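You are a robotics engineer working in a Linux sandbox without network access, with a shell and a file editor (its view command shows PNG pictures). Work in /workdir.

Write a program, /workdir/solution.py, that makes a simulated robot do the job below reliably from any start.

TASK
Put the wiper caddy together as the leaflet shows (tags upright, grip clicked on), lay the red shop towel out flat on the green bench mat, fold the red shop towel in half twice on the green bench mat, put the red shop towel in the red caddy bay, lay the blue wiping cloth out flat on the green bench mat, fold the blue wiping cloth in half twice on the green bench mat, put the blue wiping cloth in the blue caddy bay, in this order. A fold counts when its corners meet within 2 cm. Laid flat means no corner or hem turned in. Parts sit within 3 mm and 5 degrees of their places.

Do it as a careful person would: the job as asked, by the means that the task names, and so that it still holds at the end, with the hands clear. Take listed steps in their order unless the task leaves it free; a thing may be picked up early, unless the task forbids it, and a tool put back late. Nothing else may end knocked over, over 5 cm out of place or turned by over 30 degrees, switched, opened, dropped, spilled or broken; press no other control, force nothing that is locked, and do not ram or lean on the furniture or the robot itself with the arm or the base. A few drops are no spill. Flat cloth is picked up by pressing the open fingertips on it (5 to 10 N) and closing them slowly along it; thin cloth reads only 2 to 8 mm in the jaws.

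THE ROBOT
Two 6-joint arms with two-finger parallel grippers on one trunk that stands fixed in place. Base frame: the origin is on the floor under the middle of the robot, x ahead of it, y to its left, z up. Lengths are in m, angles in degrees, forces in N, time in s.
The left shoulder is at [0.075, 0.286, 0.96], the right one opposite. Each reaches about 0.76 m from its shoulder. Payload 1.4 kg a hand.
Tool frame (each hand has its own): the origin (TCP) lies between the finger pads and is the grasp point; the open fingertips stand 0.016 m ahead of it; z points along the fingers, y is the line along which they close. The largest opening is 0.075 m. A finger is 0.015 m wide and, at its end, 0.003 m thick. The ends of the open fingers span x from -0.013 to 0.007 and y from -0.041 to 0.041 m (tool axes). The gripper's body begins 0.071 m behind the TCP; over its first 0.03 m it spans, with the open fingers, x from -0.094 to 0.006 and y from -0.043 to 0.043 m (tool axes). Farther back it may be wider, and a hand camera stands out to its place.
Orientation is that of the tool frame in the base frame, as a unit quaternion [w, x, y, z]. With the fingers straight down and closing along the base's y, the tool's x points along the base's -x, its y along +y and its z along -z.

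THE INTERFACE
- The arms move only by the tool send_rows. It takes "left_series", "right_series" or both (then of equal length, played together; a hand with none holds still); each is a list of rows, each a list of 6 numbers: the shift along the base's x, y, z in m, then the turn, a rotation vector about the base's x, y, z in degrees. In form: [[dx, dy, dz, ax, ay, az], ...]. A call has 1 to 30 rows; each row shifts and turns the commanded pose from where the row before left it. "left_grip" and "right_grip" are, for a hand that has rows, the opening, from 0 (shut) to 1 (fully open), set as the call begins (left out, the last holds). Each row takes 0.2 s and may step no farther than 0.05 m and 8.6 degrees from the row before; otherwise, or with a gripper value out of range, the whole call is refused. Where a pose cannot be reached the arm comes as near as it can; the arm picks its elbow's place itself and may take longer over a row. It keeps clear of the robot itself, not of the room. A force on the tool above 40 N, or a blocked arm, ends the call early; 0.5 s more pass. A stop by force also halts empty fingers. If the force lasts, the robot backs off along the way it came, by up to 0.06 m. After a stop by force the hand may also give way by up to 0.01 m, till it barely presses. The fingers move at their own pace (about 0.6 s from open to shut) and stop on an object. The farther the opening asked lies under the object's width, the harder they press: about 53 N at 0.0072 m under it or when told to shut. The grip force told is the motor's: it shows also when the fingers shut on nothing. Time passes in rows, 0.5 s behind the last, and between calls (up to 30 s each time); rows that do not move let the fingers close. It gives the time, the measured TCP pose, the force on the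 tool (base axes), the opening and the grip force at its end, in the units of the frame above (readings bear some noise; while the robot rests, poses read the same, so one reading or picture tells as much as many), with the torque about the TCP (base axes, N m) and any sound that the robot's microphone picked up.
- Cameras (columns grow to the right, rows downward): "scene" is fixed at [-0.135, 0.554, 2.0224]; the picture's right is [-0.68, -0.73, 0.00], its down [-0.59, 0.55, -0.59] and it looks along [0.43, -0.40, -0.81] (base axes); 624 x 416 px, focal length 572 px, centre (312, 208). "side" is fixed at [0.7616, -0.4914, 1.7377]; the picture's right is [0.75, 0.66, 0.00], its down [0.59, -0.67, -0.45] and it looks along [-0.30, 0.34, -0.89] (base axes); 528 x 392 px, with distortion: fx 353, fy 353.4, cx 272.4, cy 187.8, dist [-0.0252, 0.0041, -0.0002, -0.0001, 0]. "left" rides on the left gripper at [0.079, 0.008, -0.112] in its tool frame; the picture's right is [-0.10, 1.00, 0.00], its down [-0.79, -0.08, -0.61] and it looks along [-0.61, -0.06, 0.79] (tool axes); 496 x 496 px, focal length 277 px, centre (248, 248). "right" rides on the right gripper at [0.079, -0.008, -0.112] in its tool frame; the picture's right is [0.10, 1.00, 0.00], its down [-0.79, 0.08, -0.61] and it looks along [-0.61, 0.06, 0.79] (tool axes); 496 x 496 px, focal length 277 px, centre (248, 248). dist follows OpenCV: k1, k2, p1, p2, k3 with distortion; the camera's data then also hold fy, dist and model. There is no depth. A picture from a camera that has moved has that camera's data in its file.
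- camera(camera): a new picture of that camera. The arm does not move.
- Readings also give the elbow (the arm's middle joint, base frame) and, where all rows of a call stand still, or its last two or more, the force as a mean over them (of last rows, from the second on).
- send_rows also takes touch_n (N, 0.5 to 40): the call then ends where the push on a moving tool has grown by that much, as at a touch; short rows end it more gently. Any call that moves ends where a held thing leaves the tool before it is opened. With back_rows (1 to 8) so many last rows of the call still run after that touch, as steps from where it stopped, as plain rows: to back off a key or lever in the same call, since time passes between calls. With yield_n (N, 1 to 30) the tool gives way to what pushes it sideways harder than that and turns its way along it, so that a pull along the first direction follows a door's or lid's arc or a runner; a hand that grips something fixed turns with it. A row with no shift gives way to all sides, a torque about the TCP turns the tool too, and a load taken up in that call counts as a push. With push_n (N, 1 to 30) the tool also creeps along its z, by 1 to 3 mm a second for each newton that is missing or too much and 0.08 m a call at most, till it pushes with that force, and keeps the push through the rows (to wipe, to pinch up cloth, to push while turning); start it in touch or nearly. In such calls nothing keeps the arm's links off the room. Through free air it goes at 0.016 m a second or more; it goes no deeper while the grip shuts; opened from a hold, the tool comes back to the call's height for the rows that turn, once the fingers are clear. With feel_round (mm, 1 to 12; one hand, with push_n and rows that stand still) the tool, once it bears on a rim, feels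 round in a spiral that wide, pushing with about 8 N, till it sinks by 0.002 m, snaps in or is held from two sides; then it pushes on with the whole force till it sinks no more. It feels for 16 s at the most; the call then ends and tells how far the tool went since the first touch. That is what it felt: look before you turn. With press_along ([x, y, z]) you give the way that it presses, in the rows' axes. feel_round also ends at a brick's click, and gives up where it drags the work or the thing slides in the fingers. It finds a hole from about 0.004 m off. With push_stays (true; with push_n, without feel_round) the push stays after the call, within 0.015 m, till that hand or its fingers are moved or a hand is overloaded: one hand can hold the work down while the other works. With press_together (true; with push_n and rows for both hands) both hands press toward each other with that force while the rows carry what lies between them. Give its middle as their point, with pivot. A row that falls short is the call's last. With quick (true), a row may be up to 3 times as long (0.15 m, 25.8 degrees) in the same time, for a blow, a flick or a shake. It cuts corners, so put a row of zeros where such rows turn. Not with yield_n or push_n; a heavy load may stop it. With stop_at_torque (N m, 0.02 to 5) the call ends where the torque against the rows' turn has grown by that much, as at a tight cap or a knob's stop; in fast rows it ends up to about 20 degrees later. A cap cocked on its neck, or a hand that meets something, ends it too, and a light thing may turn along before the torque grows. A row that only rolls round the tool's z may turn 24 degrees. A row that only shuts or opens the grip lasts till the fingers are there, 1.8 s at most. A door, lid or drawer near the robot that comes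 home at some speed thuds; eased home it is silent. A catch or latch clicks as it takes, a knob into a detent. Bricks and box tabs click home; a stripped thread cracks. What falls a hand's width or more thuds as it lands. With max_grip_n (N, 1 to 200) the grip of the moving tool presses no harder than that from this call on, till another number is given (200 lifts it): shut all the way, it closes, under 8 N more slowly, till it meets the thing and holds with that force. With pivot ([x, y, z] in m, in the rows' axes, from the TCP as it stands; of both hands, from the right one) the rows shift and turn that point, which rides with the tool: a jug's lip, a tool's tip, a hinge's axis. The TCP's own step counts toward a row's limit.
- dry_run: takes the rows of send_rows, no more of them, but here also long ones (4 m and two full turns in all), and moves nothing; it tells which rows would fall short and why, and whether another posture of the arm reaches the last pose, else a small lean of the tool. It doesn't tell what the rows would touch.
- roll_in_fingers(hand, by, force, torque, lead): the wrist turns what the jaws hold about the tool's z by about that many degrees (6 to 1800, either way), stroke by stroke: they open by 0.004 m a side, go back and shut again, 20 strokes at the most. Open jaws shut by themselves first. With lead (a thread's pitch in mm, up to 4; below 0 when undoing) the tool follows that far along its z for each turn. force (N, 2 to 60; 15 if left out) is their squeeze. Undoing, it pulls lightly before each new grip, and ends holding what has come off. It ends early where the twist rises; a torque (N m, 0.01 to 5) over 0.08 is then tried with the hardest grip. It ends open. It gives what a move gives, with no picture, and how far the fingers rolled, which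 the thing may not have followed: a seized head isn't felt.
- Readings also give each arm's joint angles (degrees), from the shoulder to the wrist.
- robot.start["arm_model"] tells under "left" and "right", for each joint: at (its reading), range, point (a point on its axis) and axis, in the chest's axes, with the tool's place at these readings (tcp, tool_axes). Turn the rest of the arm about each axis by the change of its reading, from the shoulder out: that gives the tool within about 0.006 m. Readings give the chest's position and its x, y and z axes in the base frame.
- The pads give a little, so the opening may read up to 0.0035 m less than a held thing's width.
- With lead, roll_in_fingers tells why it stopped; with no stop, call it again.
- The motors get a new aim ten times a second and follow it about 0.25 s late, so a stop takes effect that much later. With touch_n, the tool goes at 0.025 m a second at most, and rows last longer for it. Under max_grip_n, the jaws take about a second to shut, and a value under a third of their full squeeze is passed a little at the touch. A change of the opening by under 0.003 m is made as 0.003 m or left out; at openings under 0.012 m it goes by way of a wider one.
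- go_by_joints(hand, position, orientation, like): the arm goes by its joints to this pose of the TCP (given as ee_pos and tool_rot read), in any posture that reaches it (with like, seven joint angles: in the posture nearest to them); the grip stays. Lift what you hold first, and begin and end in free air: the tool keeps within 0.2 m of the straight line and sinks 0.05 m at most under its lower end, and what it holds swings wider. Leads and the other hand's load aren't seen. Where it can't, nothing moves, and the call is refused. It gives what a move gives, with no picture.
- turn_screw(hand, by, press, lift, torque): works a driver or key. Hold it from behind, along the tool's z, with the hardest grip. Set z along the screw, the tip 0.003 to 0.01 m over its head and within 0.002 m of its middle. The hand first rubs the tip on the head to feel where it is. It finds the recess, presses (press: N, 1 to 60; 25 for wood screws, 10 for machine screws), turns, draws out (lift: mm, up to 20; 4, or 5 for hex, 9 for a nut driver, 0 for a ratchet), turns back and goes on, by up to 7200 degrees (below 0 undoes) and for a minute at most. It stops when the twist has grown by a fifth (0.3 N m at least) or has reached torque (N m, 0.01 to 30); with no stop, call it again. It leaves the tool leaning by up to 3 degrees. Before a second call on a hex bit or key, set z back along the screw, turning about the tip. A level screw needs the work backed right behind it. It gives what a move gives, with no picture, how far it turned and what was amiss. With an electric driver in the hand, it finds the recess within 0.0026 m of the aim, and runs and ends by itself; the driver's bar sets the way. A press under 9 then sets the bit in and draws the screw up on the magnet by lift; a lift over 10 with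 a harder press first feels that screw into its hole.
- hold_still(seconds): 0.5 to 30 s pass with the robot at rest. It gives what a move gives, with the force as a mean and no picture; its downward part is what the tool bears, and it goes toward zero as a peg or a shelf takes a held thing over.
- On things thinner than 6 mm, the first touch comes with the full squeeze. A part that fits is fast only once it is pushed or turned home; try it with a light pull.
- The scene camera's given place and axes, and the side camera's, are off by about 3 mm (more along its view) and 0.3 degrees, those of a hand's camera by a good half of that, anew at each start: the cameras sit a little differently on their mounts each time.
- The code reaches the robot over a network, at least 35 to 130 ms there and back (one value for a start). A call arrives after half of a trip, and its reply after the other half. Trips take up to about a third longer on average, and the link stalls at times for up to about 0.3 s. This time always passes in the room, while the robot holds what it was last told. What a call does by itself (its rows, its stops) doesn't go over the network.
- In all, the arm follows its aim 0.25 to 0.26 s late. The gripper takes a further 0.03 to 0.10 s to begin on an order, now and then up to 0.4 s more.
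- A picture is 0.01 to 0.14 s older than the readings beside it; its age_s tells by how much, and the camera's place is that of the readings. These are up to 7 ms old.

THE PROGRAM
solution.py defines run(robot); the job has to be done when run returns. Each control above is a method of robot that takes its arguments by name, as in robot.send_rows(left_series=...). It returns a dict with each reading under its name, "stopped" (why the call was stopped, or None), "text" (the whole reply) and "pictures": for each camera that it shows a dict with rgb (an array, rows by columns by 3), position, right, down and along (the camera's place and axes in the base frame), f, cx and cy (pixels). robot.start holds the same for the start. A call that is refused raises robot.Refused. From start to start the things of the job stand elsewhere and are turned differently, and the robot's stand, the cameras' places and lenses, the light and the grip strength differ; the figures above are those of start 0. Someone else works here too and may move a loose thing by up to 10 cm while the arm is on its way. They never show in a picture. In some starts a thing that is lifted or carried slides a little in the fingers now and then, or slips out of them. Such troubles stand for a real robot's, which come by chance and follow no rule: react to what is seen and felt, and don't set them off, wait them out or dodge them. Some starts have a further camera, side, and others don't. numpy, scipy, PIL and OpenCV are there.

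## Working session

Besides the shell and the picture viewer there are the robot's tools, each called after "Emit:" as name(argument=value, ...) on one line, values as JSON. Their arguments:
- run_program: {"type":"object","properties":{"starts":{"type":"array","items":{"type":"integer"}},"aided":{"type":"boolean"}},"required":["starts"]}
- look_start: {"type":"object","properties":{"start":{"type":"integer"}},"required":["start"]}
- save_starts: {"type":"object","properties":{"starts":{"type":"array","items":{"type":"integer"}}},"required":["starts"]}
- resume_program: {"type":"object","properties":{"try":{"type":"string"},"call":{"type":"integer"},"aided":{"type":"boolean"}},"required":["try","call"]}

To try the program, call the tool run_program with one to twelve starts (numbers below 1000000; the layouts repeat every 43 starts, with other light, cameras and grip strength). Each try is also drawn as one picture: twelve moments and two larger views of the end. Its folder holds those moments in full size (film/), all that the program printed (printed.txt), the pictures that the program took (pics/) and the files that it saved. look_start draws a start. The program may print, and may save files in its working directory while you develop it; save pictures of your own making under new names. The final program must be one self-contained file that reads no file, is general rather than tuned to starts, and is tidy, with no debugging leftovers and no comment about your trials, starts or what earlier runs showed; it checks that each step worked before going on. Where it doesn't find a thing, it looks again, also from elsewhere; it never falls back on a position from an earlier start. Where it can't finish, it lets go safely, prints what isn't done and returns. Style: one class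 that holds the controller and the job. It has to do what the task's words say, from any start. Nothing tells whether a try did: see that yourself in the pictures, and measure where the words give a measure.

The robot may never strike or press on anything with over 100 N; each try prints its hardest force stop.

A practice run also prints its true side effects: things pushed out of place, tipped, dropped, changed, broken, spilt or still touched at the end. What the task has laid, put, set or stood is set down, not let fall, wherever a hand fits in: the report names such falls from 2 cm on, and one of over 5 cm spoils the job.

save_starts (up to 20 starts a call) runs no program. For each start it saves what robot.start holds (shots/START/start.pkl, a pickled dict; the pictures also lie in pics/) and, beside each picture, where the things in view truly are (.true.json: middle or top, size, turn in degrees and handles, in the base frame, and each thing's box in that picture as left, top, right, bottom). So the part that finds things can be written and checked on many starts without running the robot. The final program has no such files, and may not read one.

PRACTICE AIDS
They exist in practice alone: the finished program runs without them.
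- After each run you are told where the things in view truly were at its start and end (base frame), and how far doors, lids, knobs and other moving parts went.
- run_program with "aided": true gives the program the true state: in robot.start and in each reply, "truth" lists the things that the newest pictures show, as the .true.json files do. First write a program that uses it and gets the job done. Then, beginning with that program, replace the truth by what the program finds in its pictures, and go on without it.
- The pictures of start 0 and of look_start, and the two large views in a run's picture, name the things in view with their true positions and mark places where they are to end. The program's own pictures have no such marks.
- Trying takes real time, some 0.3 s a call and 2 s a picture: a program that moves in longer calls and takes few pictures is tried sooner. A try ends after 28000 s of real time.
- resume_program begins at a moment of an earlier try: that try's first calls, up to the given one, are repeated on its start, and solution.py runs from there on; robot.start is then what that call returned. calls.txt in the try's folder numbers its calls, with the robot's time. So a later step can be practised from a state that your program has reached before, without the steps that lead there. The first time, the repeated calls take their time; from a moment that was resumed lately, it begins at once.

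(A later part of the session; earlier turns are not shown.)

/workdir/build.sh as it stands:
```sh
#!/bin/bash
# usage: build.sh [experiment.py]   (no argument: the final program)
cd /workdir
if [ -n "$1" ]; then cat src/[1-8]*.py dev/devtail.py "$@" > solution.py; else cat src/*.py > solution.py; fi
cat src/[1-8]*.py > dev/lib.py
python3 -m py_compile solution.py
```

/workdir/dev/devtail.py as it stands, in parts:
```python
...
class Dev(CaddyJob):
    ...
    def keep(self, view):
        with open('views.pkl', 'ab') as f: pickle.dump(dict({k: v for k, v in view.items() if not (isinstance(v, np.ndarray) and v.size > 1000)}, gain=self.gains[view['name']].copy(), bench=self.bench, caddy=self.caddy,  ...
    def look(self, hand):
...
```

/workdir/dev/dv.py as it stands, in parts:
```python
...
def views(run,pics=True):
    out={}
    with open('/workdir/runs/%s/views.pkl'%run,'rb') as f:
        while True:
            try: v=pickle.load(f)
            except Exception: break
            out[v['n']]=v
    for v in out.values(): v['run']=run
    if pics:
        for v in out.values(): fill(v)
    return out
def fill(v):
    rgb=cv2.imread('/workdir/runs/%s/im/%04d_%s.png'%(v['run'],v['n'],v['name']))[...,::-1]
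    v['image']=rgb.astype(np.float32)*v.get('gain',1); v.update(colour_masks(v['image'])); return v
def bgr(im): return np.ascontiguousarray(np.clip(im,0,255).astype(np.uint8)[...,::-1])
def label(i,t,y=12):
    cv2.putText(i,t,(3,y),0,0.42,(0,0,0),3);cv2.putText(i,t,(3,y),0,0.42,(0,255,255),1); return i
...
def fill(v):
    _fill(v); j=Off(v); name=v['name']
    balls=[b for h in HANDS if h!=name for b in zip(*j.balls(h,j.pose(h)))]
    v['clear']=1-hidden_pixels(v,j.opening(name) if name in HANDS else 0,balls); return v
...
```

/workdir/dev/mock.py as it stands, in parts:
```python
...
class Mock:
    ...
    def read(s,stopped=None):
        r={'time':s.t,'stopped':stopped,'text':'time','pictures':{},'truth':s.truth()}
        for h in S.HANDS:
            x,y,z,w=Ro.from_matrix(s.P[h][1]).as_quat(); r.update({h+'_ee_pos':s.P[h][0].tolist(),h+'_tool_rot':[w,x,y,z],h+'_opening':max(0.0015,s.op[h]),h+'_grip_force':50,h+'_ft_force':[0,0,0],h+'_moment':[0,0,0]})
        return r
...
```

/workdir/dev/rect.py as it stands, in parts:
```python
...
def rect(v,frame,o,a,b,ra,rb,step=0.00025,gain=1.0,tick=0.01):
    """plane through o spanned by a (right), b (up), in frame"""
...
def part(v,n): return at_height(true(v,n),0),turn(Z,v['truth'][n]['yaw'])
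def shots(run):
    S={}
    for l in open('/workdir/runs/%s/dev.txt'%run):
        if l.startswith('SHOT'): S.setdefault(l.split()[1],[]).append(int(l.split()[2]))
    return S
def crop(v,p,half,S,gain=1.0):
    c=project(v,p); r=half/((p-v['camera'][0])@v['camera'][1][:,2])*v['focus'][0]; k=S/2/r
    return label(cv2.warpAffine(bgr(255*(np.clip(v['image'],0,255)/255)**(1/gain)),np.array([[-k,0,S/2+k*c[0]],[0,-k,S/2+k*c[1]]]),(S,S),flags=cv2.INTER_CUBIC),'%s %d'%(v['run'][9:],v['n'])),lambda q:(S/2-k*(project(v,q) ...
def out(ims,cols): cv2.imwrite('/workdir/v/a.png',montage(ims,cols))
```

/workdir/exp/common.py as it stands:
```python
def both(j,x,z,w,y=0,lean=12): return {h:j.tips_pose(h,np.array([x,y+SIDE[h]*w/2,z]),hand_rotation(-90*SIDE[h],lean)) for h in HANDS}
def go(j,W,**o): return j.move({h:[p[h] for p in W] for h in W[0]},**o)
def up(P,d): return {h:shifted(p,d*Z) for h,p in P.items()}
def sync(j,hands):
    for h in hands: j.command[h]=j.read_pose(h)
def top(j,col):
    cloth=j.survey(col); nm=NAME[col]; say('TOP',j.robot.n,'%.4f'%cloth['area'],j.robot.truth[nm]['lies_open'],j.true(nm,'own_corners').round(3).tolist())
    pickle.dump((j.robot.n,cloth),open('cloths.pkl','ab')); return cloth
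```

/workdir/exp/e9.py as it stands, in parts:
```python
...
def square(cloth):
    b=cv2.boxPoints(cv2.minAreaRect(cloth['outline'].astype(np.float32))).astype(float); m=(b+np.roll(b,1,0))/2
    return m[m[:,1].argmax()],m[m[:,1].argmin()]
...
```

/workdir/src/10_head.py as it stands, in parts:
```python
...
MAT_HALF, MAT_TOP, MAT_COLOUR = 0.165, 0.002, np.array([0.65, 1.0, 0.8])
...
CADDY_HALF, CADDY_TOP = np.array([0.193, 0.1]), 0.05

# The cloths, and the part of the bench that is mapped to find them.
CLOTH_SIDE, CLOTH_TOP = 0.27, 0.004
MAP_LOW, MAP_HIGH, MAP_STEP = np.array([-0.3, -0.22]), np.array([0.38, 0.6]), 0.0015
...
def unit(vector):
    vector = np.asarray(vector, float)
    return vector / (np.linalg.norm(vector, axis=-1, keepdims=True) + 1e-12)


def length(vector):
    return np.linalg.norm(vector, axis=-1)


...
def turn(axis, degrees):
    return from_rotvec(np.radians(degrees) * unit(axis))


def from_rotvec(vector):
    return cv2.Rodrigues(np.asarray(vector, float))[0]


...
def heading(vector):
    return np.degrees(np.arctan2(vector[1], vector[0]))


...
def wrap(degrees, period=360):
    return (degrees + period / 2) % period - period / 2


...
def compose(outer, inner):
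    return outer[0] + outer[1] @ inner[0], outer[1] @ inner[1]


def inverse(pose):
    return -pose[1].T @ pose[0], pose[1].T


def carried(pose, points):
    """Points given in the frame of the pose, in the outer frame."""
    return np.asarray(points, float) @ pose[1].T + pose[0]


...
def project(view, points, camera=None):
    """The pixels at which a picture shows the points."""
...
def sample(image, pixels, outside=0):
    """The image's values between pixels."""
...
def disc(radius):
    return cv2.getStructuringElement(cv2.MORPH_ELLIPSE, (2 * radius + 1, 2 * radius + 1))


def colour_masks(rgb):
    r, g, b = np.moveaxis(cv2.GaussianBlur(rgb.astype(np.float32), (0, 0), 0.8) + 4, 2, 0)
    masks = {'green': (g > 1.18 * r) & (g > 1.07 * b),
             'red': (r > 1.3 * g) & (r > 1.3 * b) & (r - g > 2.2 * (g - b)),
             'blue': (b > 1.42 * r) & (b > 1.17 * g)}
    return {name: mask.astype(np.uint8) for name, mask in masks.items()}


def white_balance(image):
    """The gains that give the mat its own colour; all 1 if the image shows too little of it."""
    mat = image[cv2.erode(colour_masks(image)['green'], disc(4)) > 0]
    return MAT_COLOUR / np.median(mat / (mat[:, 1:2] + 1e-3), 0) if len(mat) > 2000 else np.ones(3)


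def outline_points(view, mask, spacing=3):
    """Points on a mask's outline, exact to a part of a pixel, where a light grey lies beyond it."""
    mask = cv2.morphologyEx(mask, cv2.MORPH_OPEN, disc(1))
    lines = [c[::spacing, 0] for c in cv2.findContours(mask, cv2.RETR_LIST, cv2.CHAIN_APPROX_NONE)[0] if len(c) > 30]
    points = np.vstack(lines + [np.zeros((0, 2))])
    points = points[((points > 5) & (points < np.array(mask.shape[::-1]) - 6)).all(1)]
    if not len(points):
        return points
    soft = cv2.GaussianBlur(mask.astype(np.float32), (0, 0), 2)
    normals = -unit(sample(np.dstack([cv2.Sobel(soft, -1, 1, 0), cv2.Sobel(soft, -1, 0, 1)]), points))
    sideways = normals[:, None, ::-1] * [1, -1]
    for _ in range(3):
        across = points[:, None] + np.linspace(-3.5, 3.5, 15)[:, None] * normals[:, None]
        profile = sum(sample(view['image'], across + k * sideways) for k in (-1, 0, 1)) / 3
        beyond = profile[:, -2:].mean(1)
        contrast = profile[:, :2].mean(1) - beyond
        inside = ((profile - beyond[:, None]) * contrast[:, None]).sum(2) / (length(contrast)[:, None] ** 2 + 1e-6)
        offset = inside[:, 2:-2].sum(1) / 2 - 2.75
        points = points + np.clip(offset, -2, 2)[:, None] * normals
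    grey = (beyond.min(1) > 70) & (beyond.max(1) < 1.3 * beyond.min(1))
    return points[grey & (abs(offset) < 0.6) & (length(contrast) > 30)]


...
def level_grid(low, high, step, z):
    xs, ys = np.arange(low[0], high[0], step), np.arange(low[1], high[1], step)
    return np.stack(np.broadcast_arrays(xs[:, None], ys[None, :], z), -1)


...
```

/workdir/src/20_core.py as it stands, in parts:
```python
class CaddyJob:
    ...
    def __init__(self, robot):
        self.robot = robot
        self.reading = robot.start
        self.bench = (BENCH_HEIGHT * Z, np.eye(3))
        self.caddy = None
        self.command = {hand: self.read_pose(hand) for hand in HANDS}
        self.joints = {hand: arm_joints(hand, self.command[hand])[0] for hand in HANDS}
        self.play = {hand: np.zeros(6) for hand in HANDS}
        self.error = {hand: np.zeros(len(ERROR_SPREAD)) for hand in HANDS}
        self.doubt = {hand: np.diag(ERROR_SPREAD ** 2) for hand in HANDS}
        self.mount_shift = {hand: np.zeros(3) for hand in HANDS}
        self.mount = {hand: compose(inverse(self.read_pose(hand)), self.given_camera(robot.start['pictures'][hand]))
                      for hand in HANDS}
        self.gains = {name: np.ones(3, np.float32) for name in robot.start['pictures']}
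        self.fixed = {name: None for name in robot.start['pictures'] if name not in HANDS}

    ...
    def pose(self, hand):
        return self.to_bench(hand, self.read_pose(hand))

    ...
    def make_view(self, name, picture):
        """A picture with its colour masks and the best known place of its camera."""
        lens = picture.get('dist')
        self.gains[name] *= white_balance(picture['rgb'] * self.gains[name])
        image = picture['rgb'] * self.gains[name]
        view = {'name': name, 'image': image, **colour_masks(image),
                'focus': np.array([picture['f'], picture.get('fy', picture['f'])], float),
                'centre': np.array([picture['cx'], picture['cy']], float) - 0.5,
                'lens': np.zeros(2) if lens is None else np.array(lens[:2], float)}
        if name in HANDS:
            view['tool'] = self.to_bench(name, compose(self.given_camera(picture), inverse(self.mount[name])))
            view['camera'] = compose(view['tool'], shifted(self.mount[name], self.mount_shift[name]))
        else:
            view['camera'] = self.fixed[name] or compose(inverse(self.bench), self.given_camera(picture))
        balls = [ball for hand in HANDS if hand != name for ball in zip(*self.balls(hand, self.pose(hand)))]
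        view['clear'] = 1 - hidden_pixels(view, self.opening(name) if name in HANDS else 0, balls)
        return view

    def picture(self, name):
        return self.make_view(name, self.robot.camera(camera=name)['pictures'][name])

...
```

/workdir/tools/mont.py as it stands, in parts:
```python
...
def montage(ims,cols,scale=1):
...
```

View /workdir/v/a.png

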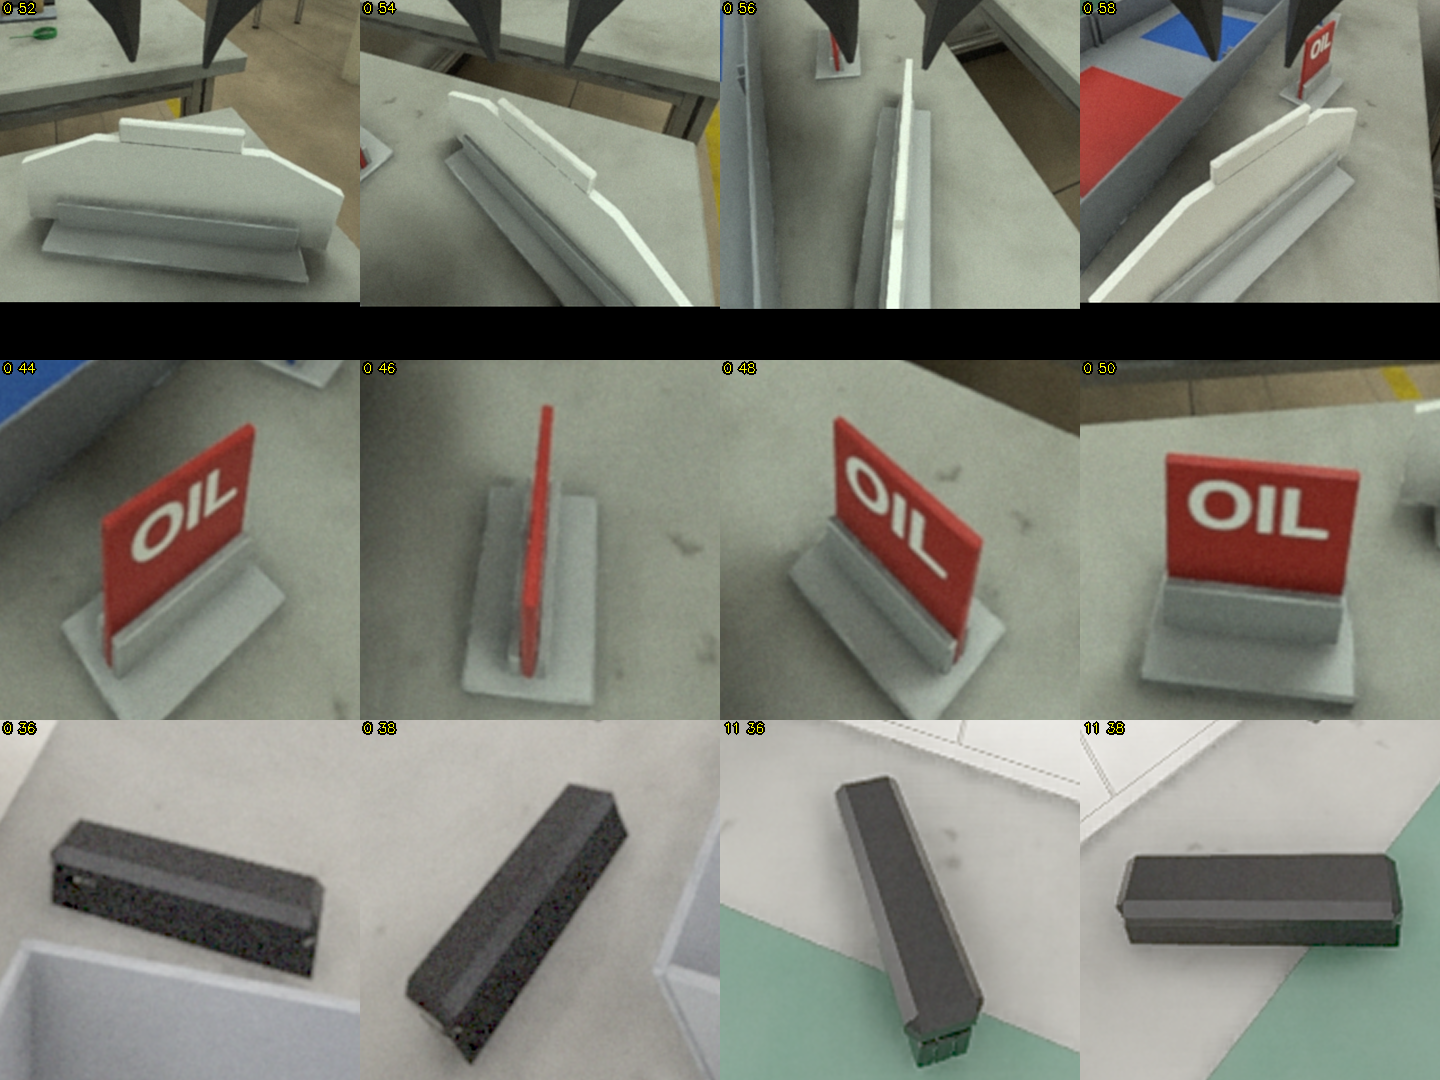

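```bash
cd /workdir && python3 - <<'EOF'
p='src/10_head.py'; s=open(p).read()
a=s.index('def white_balance'); b=s.index('def outline_points')
s=s[:a]+'''def white_balance(rgb):
    """The gains that give the mat its own colour; None if the picture shows too little of it."""
    mat = rgb[cv2.erode(colour_masks(rgb)['green'] * (rgb[..., 1] > 45), disc(4)) > 0]
    return (MAT_COLOUR / np.median(mat / mat[:, 1:2], 0)).astype(np.float32) if len(mat) > 2000 else None


'''+s[b:]
open(p,'w').write(s)
p='src/20_core.py'; s=open(p).read()
s=s.replace("{name: np.ones(3, np.float32) for name in robot.start['pictures']}","dict.fromkeys(robot.start['pictures'])")
s=s.replace("""        self.gains[name] *= white_balance(picture['rgb'] * self.gains[name])
        image = picture['rgb'] * self.gains[name]
""","""        if self.gains[name] is None:
            self.gains[name] = white_balance(picture['rgb'])
        image = picture['rgb'].astype(np.float32) * (1 if self.gains[name] is None else self.gains[name])
""")
open(p,'w').write(s)
p='dev/devtail.py'; s=open(p).read()
s=s.replace("gain=self.gains[view['name']].copy()","gain=self.gains[view['name']]")
open(p,'w').write(s)
p='dev/dv.py'; s=open(p).read()
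s=s.replace("    for v in out.values(): v['run']=run\n","    for v in out.values(): v['run']=run; v['gain']=next((u['gain'] for u in out.values() if u['name']==v['name'] and u.get('gain') is not None),1)\n")
open(p,'w').write(s)
EOF
./build.sh exp/common.py exp/e10.py; cd dev; python3 - <<'EOF'
from rect import *
run='017_start0'; V=views(run); S=shots(run); ims=[]
v=V[52]; ims.append(rect(v,part(v,'divider'),(0,0.0025,0),-X,Z,(-0.11,0.11),(-0.01,0.1),0.0003))
V=views('017_start11'); v=V[52]; ims.append(rect(v,part(v,'divider'),(0,0.0025,0),-X,Z,(-0.11,0.11),(-0.01,0.1),0.0003))
v=V[46]; ims.append(np.hstack([rect(v,part(v,'red tag'),(0,0,0.026),X,Y,(-0.055,0.055),(-0.03,0.03),0.0003),rect(v,part(v,'red tag'),(0,0,0.006),X,Y,(-0.055,0.055),(-0.03,0.03),0.0003)]))
v=V[36]; ims.append(np.hstack([rect(v,part(v,'carry grip'),(-0.045,0,0),-Y,Z,(-0.02,0.02),(-0.01,0.03),0.0002,2.2),rect(V[38],part(v,'carry grip'),(0,0.008,0),-X,Z,(-0.053,0.053),(-0.01,0.03),0.0002,2.2)]))
out(ims,2)
EOF
```

```text
(no output)
```

View /workdir/v/a.png

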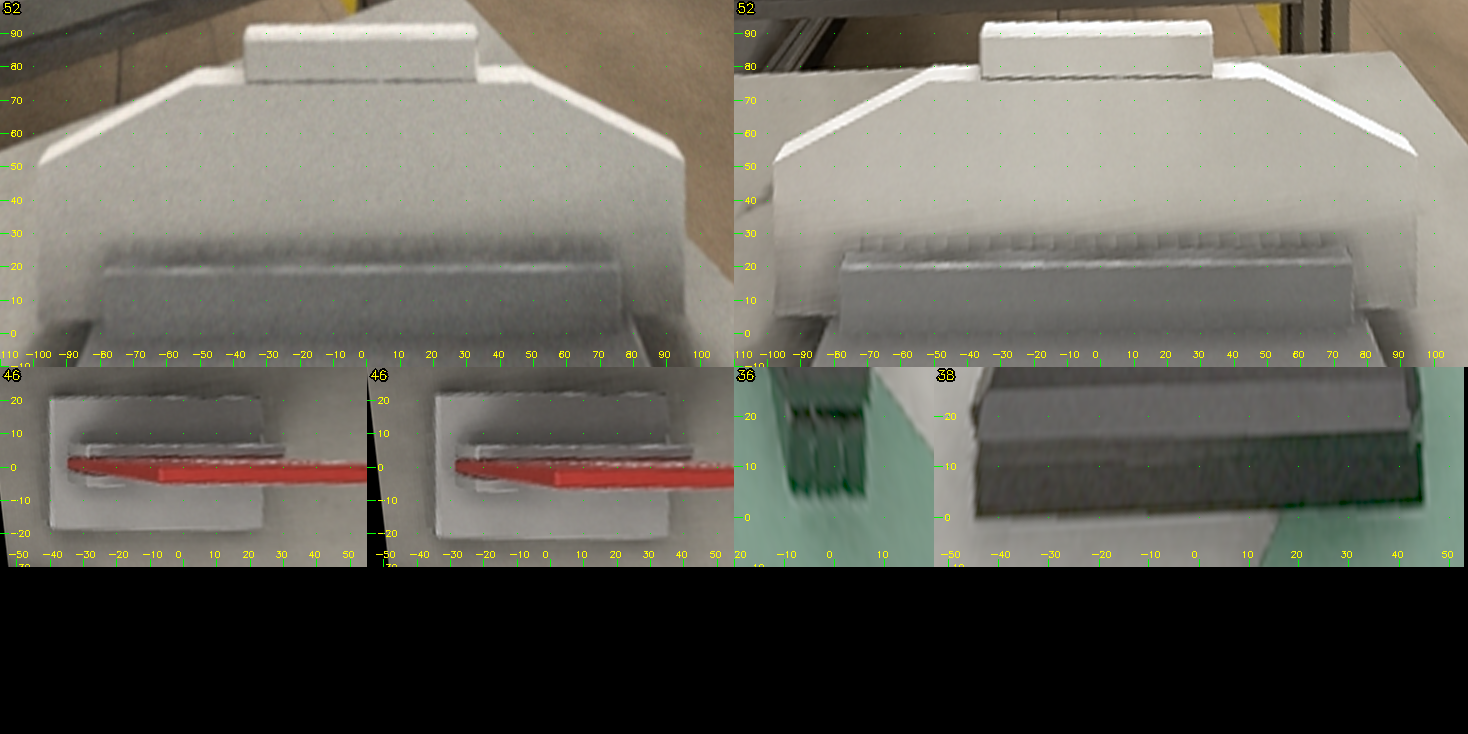

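```bash
cd /workdir/dev; python3 - <<'EOF'
from rect import *
ims=[]; C=(np.array([0.04,-0.305,0]),np.eye(3))
for run in ('017_start1','017_start2'):
    V=views(run); st=0.00017
    ims+= [rect(V[60],V[60]['caddy'],(0,0,0.045),X,Y,(-0.03,0.03),(-0.115,-0.07),st),rect(V[64],V[64]['caddy'],(0,0,0.045),X,Y,(-0.03,0.03),(0.07,0.115),st),
      rect(V[66],V[66]['caddy'],(0,0.097,0),X,Z,(-0.03,0.03),(0.015,0.06),st), crop(V[68],carried(C,(0,0.095,0.035)),0.025,265)[0]]
for run in ('017_start1','017_start2'):
    V=views(run); st=0.00025
    ims+=[rect(V[72],V[72]['caddy'],(-0.097,0,0.042),X,Y,(-0.045,0.045),(0.075,0.135),st),rect(V[76],C,(0.097,0.1,0),-X,Z,(-0.045,0.045),(-0.008,0.058),st),rect(V[76],C,(0.097,0.108,0),-X,Z,(-0.045,0.045),(-0.008,0.058),st),crop(V[70],carried(C,(0.097,0.104,0.03)),0.04,265)[0]]
out(ims,4)
EOF
```

```text
(no output)
```

View /workdir/v/a.png

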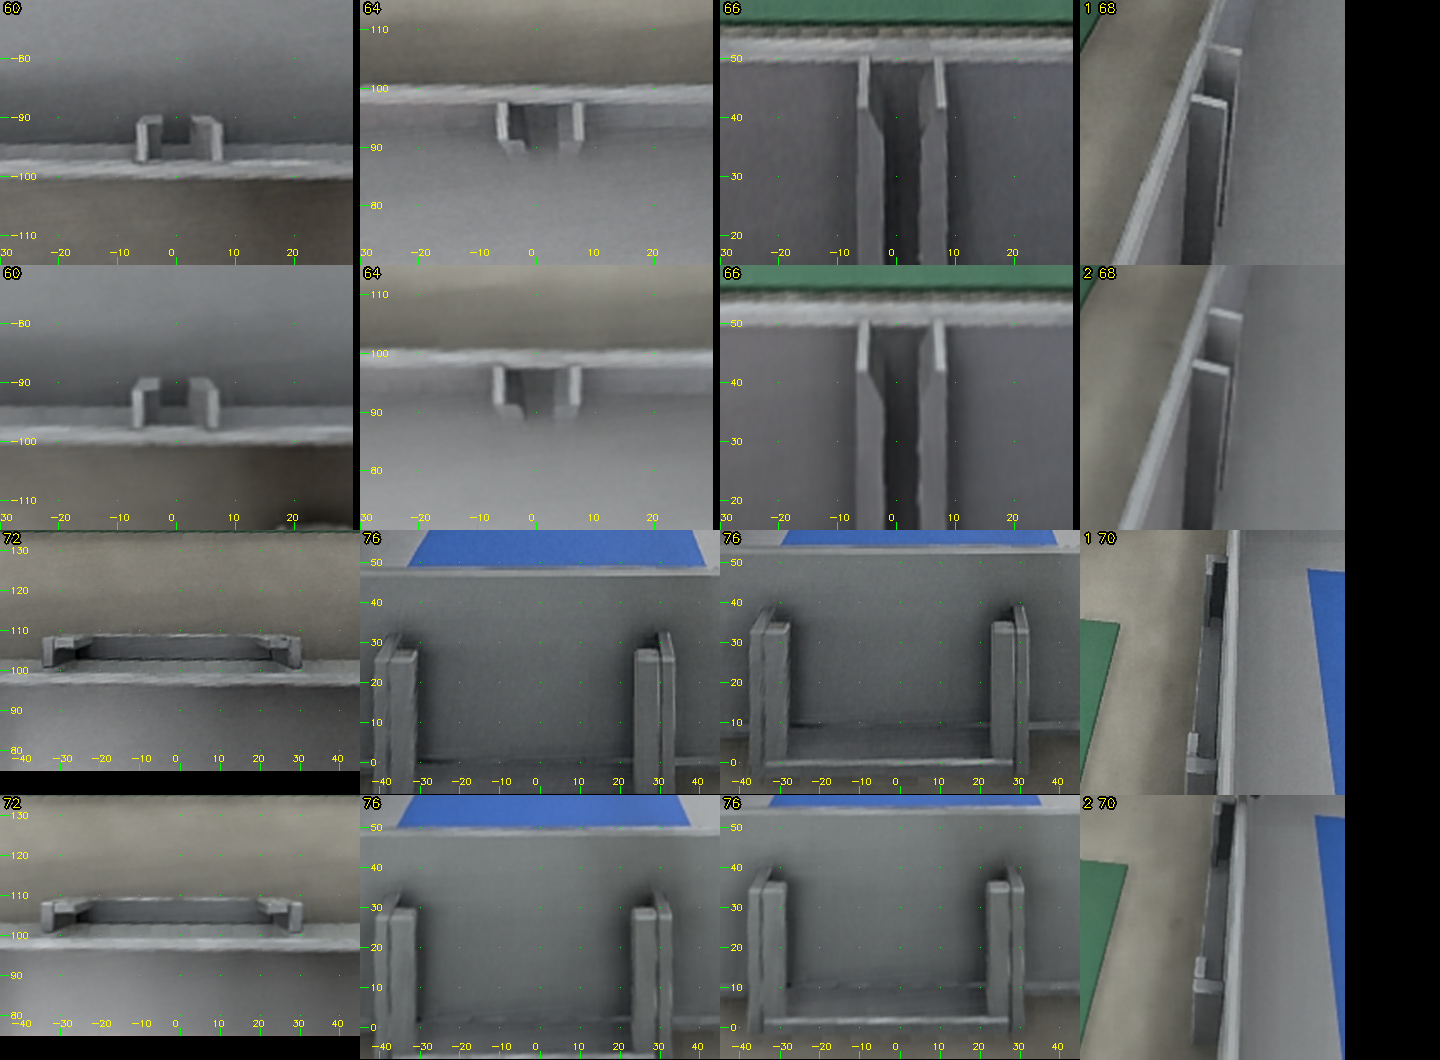

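```bash
cd /workdir/dev; python3 - <<'EOF'
from rect import *
ims=[]
for s,k in ((1,0),(3,0),(10,0),(11,0),(19,0),(21,0),(21,1),(13,1),(25,1),(3,2),(1,2),(2,3)):
    run='017_start%d'%s; V=views(run,False); S=shots(run); v=fill(V[S['wide'][k]]); ims.append(label(bgr(v['image'][:360][::-1,::-1]),'%d/%d'%(s,k)))
cv2.imwrite('/workdir/v/a.png',montage(ims,4,0.75))
EOF
```

```text
(no output)
```

View /workdir/v/a.png

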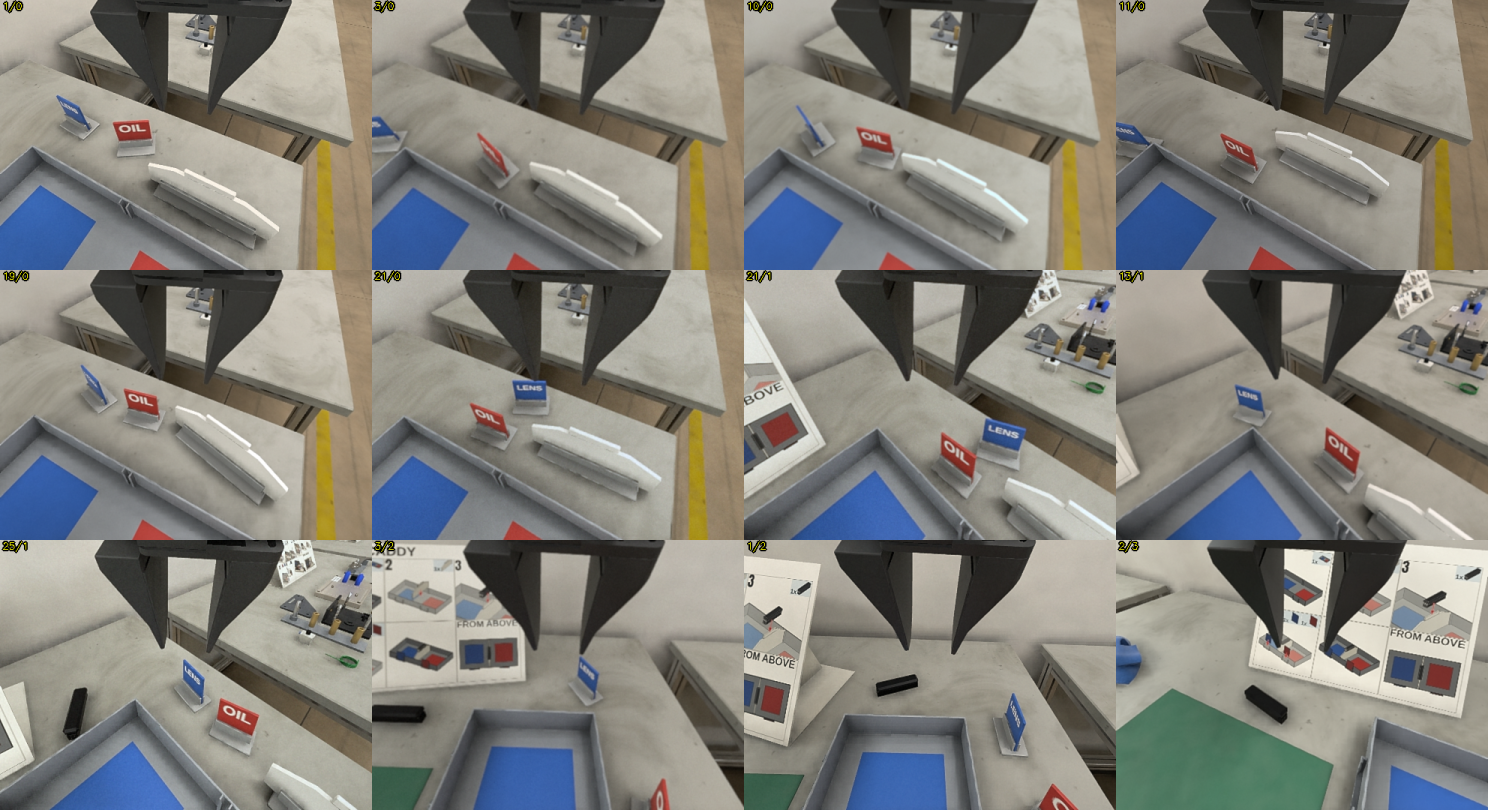

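```bash
cd /workdir && cat > src/15_parts.py <<'EOF'


# ---------------------------------------------------------------- the caddy's parts

def prism(outline, half_depth):
    return np.vstack([np.add(outline, half_depth), np.subtract(outline, half_depth)])


def part_pieces(name, hidden=0.0):
    """The prisms by whose outlines a part is known, without what its lowest stretch hides.
    A part's frame has its origin under the part's middle and x along it."""
    if name == 'divider':
        return [prism([(x0, 0, z0), (x1, 0, z1)], 0.0025 * Y) for x0, z0, x1, z1 in
                ((-0.035, 0.084, 0.035, 0.084), (-0.096, 0.046, -0.05, 0.07), (0.05, 0.07, 0.096, 0.046))]
    if name == 'grip':
        half = np.array([(0, 0.008, 0), (0, 0.012, 0.0205), (0, 0.008, 0.026)])
        return [prism(np.r_[half, half[::-1] * [1, -1, 1]], 0.045 * X)]
    return [prism([(-0.03, 0, hidden), (0.03, 0, hidden), (0.03, 0, 0.07), (-0.03, 0, 0.07)], 0.002 * Y)]


def part_tone(name, view):
    """An image in which the part stands out from what is around it by about 1."""
    if name not in view:
        r, g, b = np.moveaxis(cv2.GaussianBlur(view['image'], (0, 0), 0.8) + 25, 2, 0)
        view[name] = {'divider': 4 * np.log(g), 'grip': -1.5 * np.log(np.max([r, g, b], 0)),
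                      'red tag': 1.4 * np.log(r / g), 'blue tag': 1.4 * np.log(b / r)}[name]
    return view[name]


def outline_match(name, pieces, views, poses, reach):
    """For many poses (an array of positions, one of rotations): how well the views show the part's outline there."""
    total, seen = 0, 0.15
    for view in views:
        tone, clear = part_tone(name, view), view['clear'].astype(np.float32)
        contrasts, shown, weights = [], [], []
        for piece in pieces:
            corners = project(view, poses[0][:, None] + piece @ poses[1].transpose(0, 2, 1))
            rings = np.arange(len(piece)).reshape(2, -1)
            first = corners[:, np.r_[rings.ravel(), rings[0]]]
            along = corners[:, np.r_[np.roll(rings, 1, 1).ravel(), rings[1]]] - first
            normal = unit(along[..., ::-1] * [1, -1])
            beside = normal @ corners.transpose(0, 2, 1) - (normal * first).sum(-1, keepdims=True)
            outward = (beside.max(-1) < 0.01) * 1.0 - (beside.min(-1) > -0.01)
            points = first + along * np.linspace(0.1, 0.9, 5)[:, None, None, None]
            step = reach * outward[..., None] * normal
            contrasts.append(np.tanh(sample(tone, points - step) - sample(tone, points + step)))
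            shown.append(sample(clear, points + 2 * step) * sample(clear, points - 2 * step))
            weights.append(np.sqrt(length(along)) * abs(outward))
        weights = np.hstack(weights)
        weights = np.dstack(shown) * weights / (5 * weights.sum(1, keepdims=True) + 1e-9)
        total, seen = total + (np.dstack(contrasts) * weights).sum((0, 2)), seen + weights.sum((0, 2))
    return total / seen


def fit_part(name, pieces, views, pose, spread):
    """The pose near the given one that matches the views best, and the match. The spread tells how
    far it may be off, as shifts along and turns about the part's own axes."""
    random = np.random.default_rng(0)
    middle, covariance = np.zeros(6), np.diag(np.square(spread))
    for reach in np.r_[np.linspace(3, 1.5, 6), [1.5] * 4]:
        twists = random.multivariate_normal(middle, covariance, 200, check_valid='ignore')
        poses = carried(pose, twists[:, :3]), pose[1] @ Rotation.from_rotvec(twists[:, 3:]).as_matrix()
        match = outline_match(name, pieces, views, poses, reach)
        best = np.argsort(0.002 * ((twists / np.maximum(spread, 1e-5)) ** 2).sum(1) - match)[:20]
        middle, covariance = twists[best].mean(0), np.cov(twists[best].T) + 0.15 * covariance
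    return compose(pose, (middle[:3], from_rotvec(middle[3:]))), match[best].mean()


def fit_standing_part(name, views, pose):
    pieces = part_pieces(name, STAND_DEPTH)
    return fit_part(name, pieces, views, pose, [0.003, 0.003, 0, 0, 0, 0.006 / PART_SIZE[name][0]])


def search_part(name, views, places):
    """The best match of a part that stands upright at one of the places, and its pose."""
    pieces = part_pieces(name, STAND_DEPTH)
    standing_out, shown = [], []
    for view in views:
        pixels = project(view, places + pieces[0].mean(0))
        tone = cv2.morphologyEx(part_tone(name, view), cv2.MORPH_TOPHAT, np.ones([15 if name == 'divider' else 61] * 2))
        standing_out.append(sample(cv2.dilate(tone, disc(1 if name == 'divider' else 3)), pixels))
        shown.append(sample(view['clear'], pixels) > 0)
    promise = np.where(shown, standing_out, np.inf).min(0).clip(0, 1) * np.minimum(np.sum(shown, 0), 1.5)
    places = places[np.argsort(-promise)[:500]]
    leads = []
    for yaw in np.arange(0, 180, 0.7 / PART_SIZE[name][0]):
        match = outline_match(name, pieces, views, (places, turn(Z, yaw)[None]), 2.5)
        leads.append((match.max(), (places[match.argmax()], turn(Z, yaw))))
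    leads.sort(key=lambda lead: -lead[0])
    return max((fit_standing_part(name, views, pose) for _, pose in leads[:3]), key=lambda fit: fit[1])
EOF
python3 - <<'EOF'
p='src/10_head.py'; s=open(p).read()
s=s.replace("""
# The cloths, and""","""
# The caddy's parts: their sizes, how high their feet are in their stands, and how much of them a stand hides.
PART_SIZE = {'divider': (0.192, 0.005, 0.084), 'grip': (0.09, 0.024, 0.026),
             'red tag': (0.06, 0.004, 0.07), 'blue tag': (0.06, 0.004, 0.07)}
PART_FOOT = {'divider': 0.006, 'grip': 0.001, 'red tag': 0.006, 'blue tag': 0.006}
STAND_DEPTH = 0.02

# The cloths, and""")
open(p,'w').write(s)
EOF
./build.sh exp/common.py exp/e10.py; cat > dev/t18.py <<'EOF'
from rect import *
import time
TN={'grip':'carry grip'}
def err(v,name,pose):
    T=part(v,TN.get(name,name)); d=carried(inverse(T),pose[0])*1000
    return '%+4.1f %+4.1f %+4.1f'%(d[0],d[1],wrap(heading(pose[1][:,0])-heading(T[1][:,0]),180))
for s in sys.argv[1:]:
    run='017_start'+s; V=views(run,False); S=shots(run); W=[fill(V[n]) for n in S['wide']]
    for name,k,ix in (('divider','div',[1,2]),('grip','grip',[0,1]),('red tag','red',[1,2]),('blue tag','blue',[0,1])):
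        G=level_grid((-0.3,-0.7),(0.5,0.25),0.004,PART_FOOT[name]).reshape(-1,3); G=G[(abs(G[:,:2]-[0.04,-0.305])-CADDY_HALF).max(1)>0.01]
        t=time.time(); pose,m=search_part(name,W,G); t=time.time()-t
        _,m2=search_part(name,W,G[length(G-pose[0])>0.06])
        C=[fill(V[S[k][i]]) for i in ix]; p2,m3=fit_standing_part(name,C,pose)
        print('%2s %-8s %.1fs %.2f (2nd %.2f) %s | close %.2f %s |'%(s,name,t,m,m2,err(W[-1],name,pose),m3,err(W[-1],name,p2)),*['%.2f %s;'%(q[1],err(W[-1],name,q[0])) for q in [fit_standing_part(name,[c],pose) for c in C]])
EOF
cd dev; (python3 t18.py 0 1 2 3 4 10 > /tmp/a &  python3 t18.py 11 13 16 19 21 25 > /tmp/b; wait); cat /tmp/a /tmp/b
```

```text
 0 divider  1.6s 0.63 (2nd 0.47) +1.1 -0.3 +0.3 | close 0.61 +0.9 +0.0 -0.0 | 0.55 +1.8 +0.3 +0.3; 0.60 +0.3 -0.3 +0.1;
 0 grip     0.9s 0.46 (2nd 0.27) +1.1 +2.7 +10.3 | close 0.61 +0.2 -2.9 +0.7 | 0.67 -0.4 -3.1 -0.3; 0.57 +2.4 -2.9 +1.6;
 0 red tag  0.5s 0.47 (2nd 0.26) +0.2 +1.2 -1.6 | close 0.48 +0.5 +1.2 -0.4 | 0.46 -1.1 +1.0 -0.1; 0.46 +0.6 +1.5 -1.2;
 0 blue tag 0.7s 0.49 (2nd 0.26) +2.5 +1.3 -1.2 | close 0.50 +3.4 -0.4 -0.6 | 0.43 +2.4 -0.6 -0.5; 0.53 +3.3 -0.1 -1.1;
 1 divider  1.6s 0.63 (2nd 0.34) +1.2 +1.5 +0.6 | close 0.63 +0.8 +0.1 +0.5 | 0.56 +1.0 +0.3 +0.6; 0.64 +2.1 -0.0 +0.4;
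 1 grip     1.3s 0.74 (2nd 0.31) +2.2 -1.4 +1.4 | close 0.61 +2.0 -3.4 +1.3 | 0.59 +0.6 -3.5 +1.1; 0.57 +2.4 -3.5 +1.4;
 1 red tag  0.9s 0.59 (2nd 0.18) +1.9 +1.1 +0.7 | close 0.51 +0.4 +0.8 -0.3 | 0.48 +1.3 +1.0 -0.3; 0.51 +0.7 +0.3 -0.6;
 1 blue tag 0.5s 0.56 (2nd 0.24) +0.8 +2.2 -0.6 | close 0.53 +1.9 +1.0 -0.2 | 0.46 +1.1 +0.8 -0.3; 0.55 +1.5 +1.5 -0.8;
 2 divider  1.9s 0.57 (2nd 0.34) +0.7 -1.7 -0.3 | close 0.59 +0.4 -0.8 +0.0 | 0.51 +0.8 -1.1 +0.2; 0.65 +1.4 -0.5 -0.1;
 2 grip     0.9s 0.29 (2nd 0.26) -575.6 -87.7 -76.1 | close 0.00 -575.6 -87.7 -76.1 | 0.00 -575.6 -87.7 -76.1; 0.00 -575.6 -87.7 -76.1;
 2 red tag  0.6s 0.51 (2nd 0.28) +1.0 -0.6 +0.4 | close 0.53 +0.4 -0.0 +0.2 | 0.50 +0.9 +0.1 +0.9; 0.50 +0.8 -0.3 -0.5;
 2 blue tag 0.6s 0.44 (2nd 0.31) +0.2 +0.2 -0.8 | close 0.37 -1.0 +0.9 -0.9 | 0.49 +5.1 +2.4 +1.2; 0.51 +1.0 -0.7 -1.3;
 3 divider  1.6s 0.58 (2nd 0.40) -0.1 -0.7 +0.1 | close 0.61 +0.2 -0.1 +0.3 | 0.52 -0.4 -0.2 +0.2; 0.62 +0.5 -0.1 +0.2;
 3 grip     0.9s 0.64 (2nd 0.28) +1.9 -0.1 -0.5 | close 0.59 +1.0 -0.9 +0.5 | 0.53 +2.6 -0.8 -0.8; 0.59 +1.0 -1.1 +1.2;
 3 red tag  0.8s 0.45 (2nd 0.25) +0.8 +0.5 -0.3 | close 0.47 -0.0 +0.7 -0.2 | 0.47 +0.2 +1.1 +0.5; 0.45 +0.2 +0.2 -1.3;
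 3 blue tag 0.5s 0.53 (2nd 0.28) +2.7 -0.2 -1.4 | close 0.42 +2.6 +0.8 -1.5 | 0.44 +4.9 +1.4 -0.0; 0.54 +4.6 -1.7 -1.2;
 4 divider  1.7s 0.49 (2nd 0.30) +5.9 -1.5 +0.7 | close 0.56 +1.2 -0.2 +0.2 | 0.50 +0.9 -0.8 +0.0; 0.65 +2.7 +0.3 -0.1;
 4 grip     0.9s 0.28 (2nd 0.21) -502.3 +385.7 +57.8 | close 0.00 -502.3 +385.7 +57.8 | 0.00 -502.3 +385.7 +57.8; 0.00 -502.3 +385.7 +57.8;
 4 red tag  0.5s 0.51 (2nd 0.31) +0.6 -1.8 -0.1 | close 0.45 +0.2 +0.0 -1.1 | 0.49 +0.8 +0.7 -0.0; 0.48 +0.7 -1.0 -1.2;
 4 blue tag 0.7s 0.47 (2nd 0.27) +0.9 -0.3 -1.2 | close 0.47 -0.5 +1.4 -1.4 | 0.46 -1.3 +1.9 -1.1; 0.48 +0.3 +0.5 -1.5;
10 divider  1.5s 0.58 (2nd 0.28) +0.8 -0.6 +0.4 | close 0.60 -0.5 -0.7 +0.5 | 0.50 -0.1 -0.8 +0.6; 0.62 -0.7 -0.6 +0.5;
10 grip     0.8s 0.27 (2nd 0.24) +459.3 +388.8 -48.2 | close 0.00 +459.3 +388.8 -48.2 | 0.00 +459.3 +388.8 -48.2; 0.00 +459.3 +388.8 -48.2;
10 red tag  0.5s 0.50 (2nd 0.23) +0.7 -0.0 -0.6 | close 0.49 -0.6 -0.5 -0.1 | 0.48 +0.2 -0.3 +0.0; 0.45 -0.8 -0.6 -1.3;
10 blue tag 0.6s 0.42 (2nd 0.25) +2.5 +1.2 -0.7 | close 0.46 +1.2 +1.4 -0.4 | 0.49 +0.5 +1.9 +0.6; 0.45 +2.0 +0.5 -1.8;
11 divider  1.6s 0.69 (2nd 0.28) +1.2 -0.6 +0.2 | close 0.65 +0.4 +0.6 +0.5 | 0.58 +0.6 +0.3 +0.5; 0.68 +0.7 +1.0 +0.4;
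11 grip     0.9s 0.32 (2nd 0.26) -383.5 -470.7 -37.1 | close 0.22 -382.9 -467.8 -39.4 | 0.00 -383.5 -470.7 -37.1; 0.22 -382.9 -467.8 -39.4;
11 red tag  0.7s 0.57 (2nd 0.30) +1.1 +0.3 -0.7 | close 0.51 -0.3 +0.4 -1.0 | 0.45 -0.2 +0.5 -0.8; 0.51 -0.0 +0.2 -1.0;
11 blue tag 0.5s 0.57 (2nd 0.28) +0.9 +0.4 -1.6 | close 0.54 +2.0 +0.5 -0.9 | 0.48 +2.7 +0.7 -0.5; 0.57 +2.7 -0.4 -1.1;
13 divider  1.6s 0.61 (2nd 0.32) +0.4 -1.3 +0.3 | close 0.60 -0.6 -0.5 +0.6 | 0.54 -0.2 -1.0 +0.8; 0.66 +3.1 -0.1 +0.5;
13 grip     0.9s 0.29 (2nd 0.26) -531.8 +268.9 +65.2 | close 0.14 -534.3 +263.7 +62.6 | 0.00 -531.8 +268.9 +65.2; 0.14 -534.3 +263.7 +62.6;
13 red tag  0.8s 0.50 (2nd 0.25) +0.6 -0.3 -1.4 | close 0.45 -1.1 -0.5 -1.5 | 0.46 -0.3 +0.0 -1.1; 0.45 -0.9 -1.4 -2.1;
13 blue tag 0.7s 0.56 (2nd 0.27) +1.8 -0.3 -2.4 | close 0.48 +1.2 +0.9 -2.2 | 0.46 +1.4 +1.6 -1.2; 0.56 +2.3 -0.8 -2.0;
16 divider  2.0s 0.59 (2nd 0.29) +5.4 +0.7 +1.8 | close 0.58 -0.3 +0.6 +0.8 | 0.57 -0.5 -0.0 +0.7; 0.66 +1.5 +1.2 +0.6;
16 grip     0.9s 0.67 (2nd 0.32) -0.1 -0.0 -0.7 | close 0.60 -0.7 +0.1 +0.2 | 0.55 -2.5 -0.1 -1.0; 0.66 -0.8 +0.4 +1.3;
16 red tag  0.6s 0.55 (2nd 0.25) +0.7 +1.5 -0.8 | close 0.55 +0.1 +1.1 -0.4 | 0.52 +0.1 +1.3 -0.0; 0.52 +0.2 +0.9 -1.2;
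16 blue tag 0.5s 0.50 (2nd 0.29) -0.3 +1.8 +0.3 | close 0.49 +0.1 +1.4 -0.4 | 0.45 -6.2 +1.3 +0.6; 0.52 +0.2 +1.4 -0.7;
19 divider  1.6s 0.61 (2nd 0.29) +0.6 -1.2 -0.1 | close 0.47 +0.1 -0.2 +0.3 | 0.47 -0.0 -1.1 +0.1; 0.62 +0.2 +0.6 +0.0;
19 grip     1.3s 0.50 (2nd 0.30) +3.3 -2.4 -3.1 | close 0.47 +3.2 -1.5 +0.2 | 0.46 +1.1 -2.5 -0.2; 0.48 +3.6 -1.3 -0.0;
19 red tag  0.7s 0.55 (2nd 0.20) +1.1 -0.3 +0.7 | close 0.45 -0.1 +1.1 -1.0 | 0.51 +0.6 +1.8 -0.0; 0.50 +0.6 +0.0 -0.7;
19 blue tag 0.6s 0.48 (2nd 0.21) +1.2 +0.6 -0.7 | close 0.54 +0.3 +1.2 -0.4 | 0.54 -1.1 +1.6 +0.3; 0.51 +1.2 +0.5 -1.0;
21 divider  1.8s 0.55 (2nd 0.32) +0.4 +0.8 -0.1 | close 0.59 -0.3 -0.2 +0.0 | 0.49 -0.3 -0.4 +0.1; 0.62 +0.0 -0.1 -0.1;
21 grip     1.3s 0.64 (2nd 0.28) +0.3 -0.1 -0.9 | close 0.55 +4.3 +1.1 +0.7 | 0.50 +3.3 +0.3 -1.1; 0.54 +4.4 +1.3 +0.7;
21 red tag  0.7s 0.53 (2nd 0.30) -0.1 +1.0 -0.5 | close 0.50 -0.3 +0.1 -0.5 | 0.45 -0.5 +0.1 -0.6; 0.48 -0.3 +0.1 -0.5;
21 blue tag 0.6s 0.60 (2nd 0.30) +0.8 -0.9 +1.8 | close 0.52 +0.4 -0.5 -0.8 | 0.50 +1.1 -0.3 -0.2; 0.49 +0.3 -0.5 -1.6;
25 divider  1.6s 0.28 (2nd 0.27) +481.9 +668.5 +21.6 | close 0.00 +481.9 +668.5 +21.6 | 0.00 +481.9 +668.5 +21.6; 0.00 +481.9 +668.5 +21.6;
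25 grip     1.0s 0.64 (2nd 0.28) -0.6 -0.8 -0.1 | close 0.38 +0.7 +2.0 -0.4 | 0.52 +1.5 +2.5 -0.2; 0.51 -2.5 -1.2 -0.1;
25 red tag  0.7s 0.59 (2nd 0.28) -0.9 -1.8 -0.6 | close 0.40 -0.1 +0.5 -2.2 | 0.41 +0.9 +1.8 -0.7; 0.51 +0.2 -0.4 -1.2;
25 blue tag 0.8s 0.57 (2nd 0.27) +0.2 -2.6 -1.5 | close 0.51 -0.0 -0.5 -1.1 | 0.47 +0.5 -0.0 -0.3; 0.55 +0.5 -1.3 -1.2;
```

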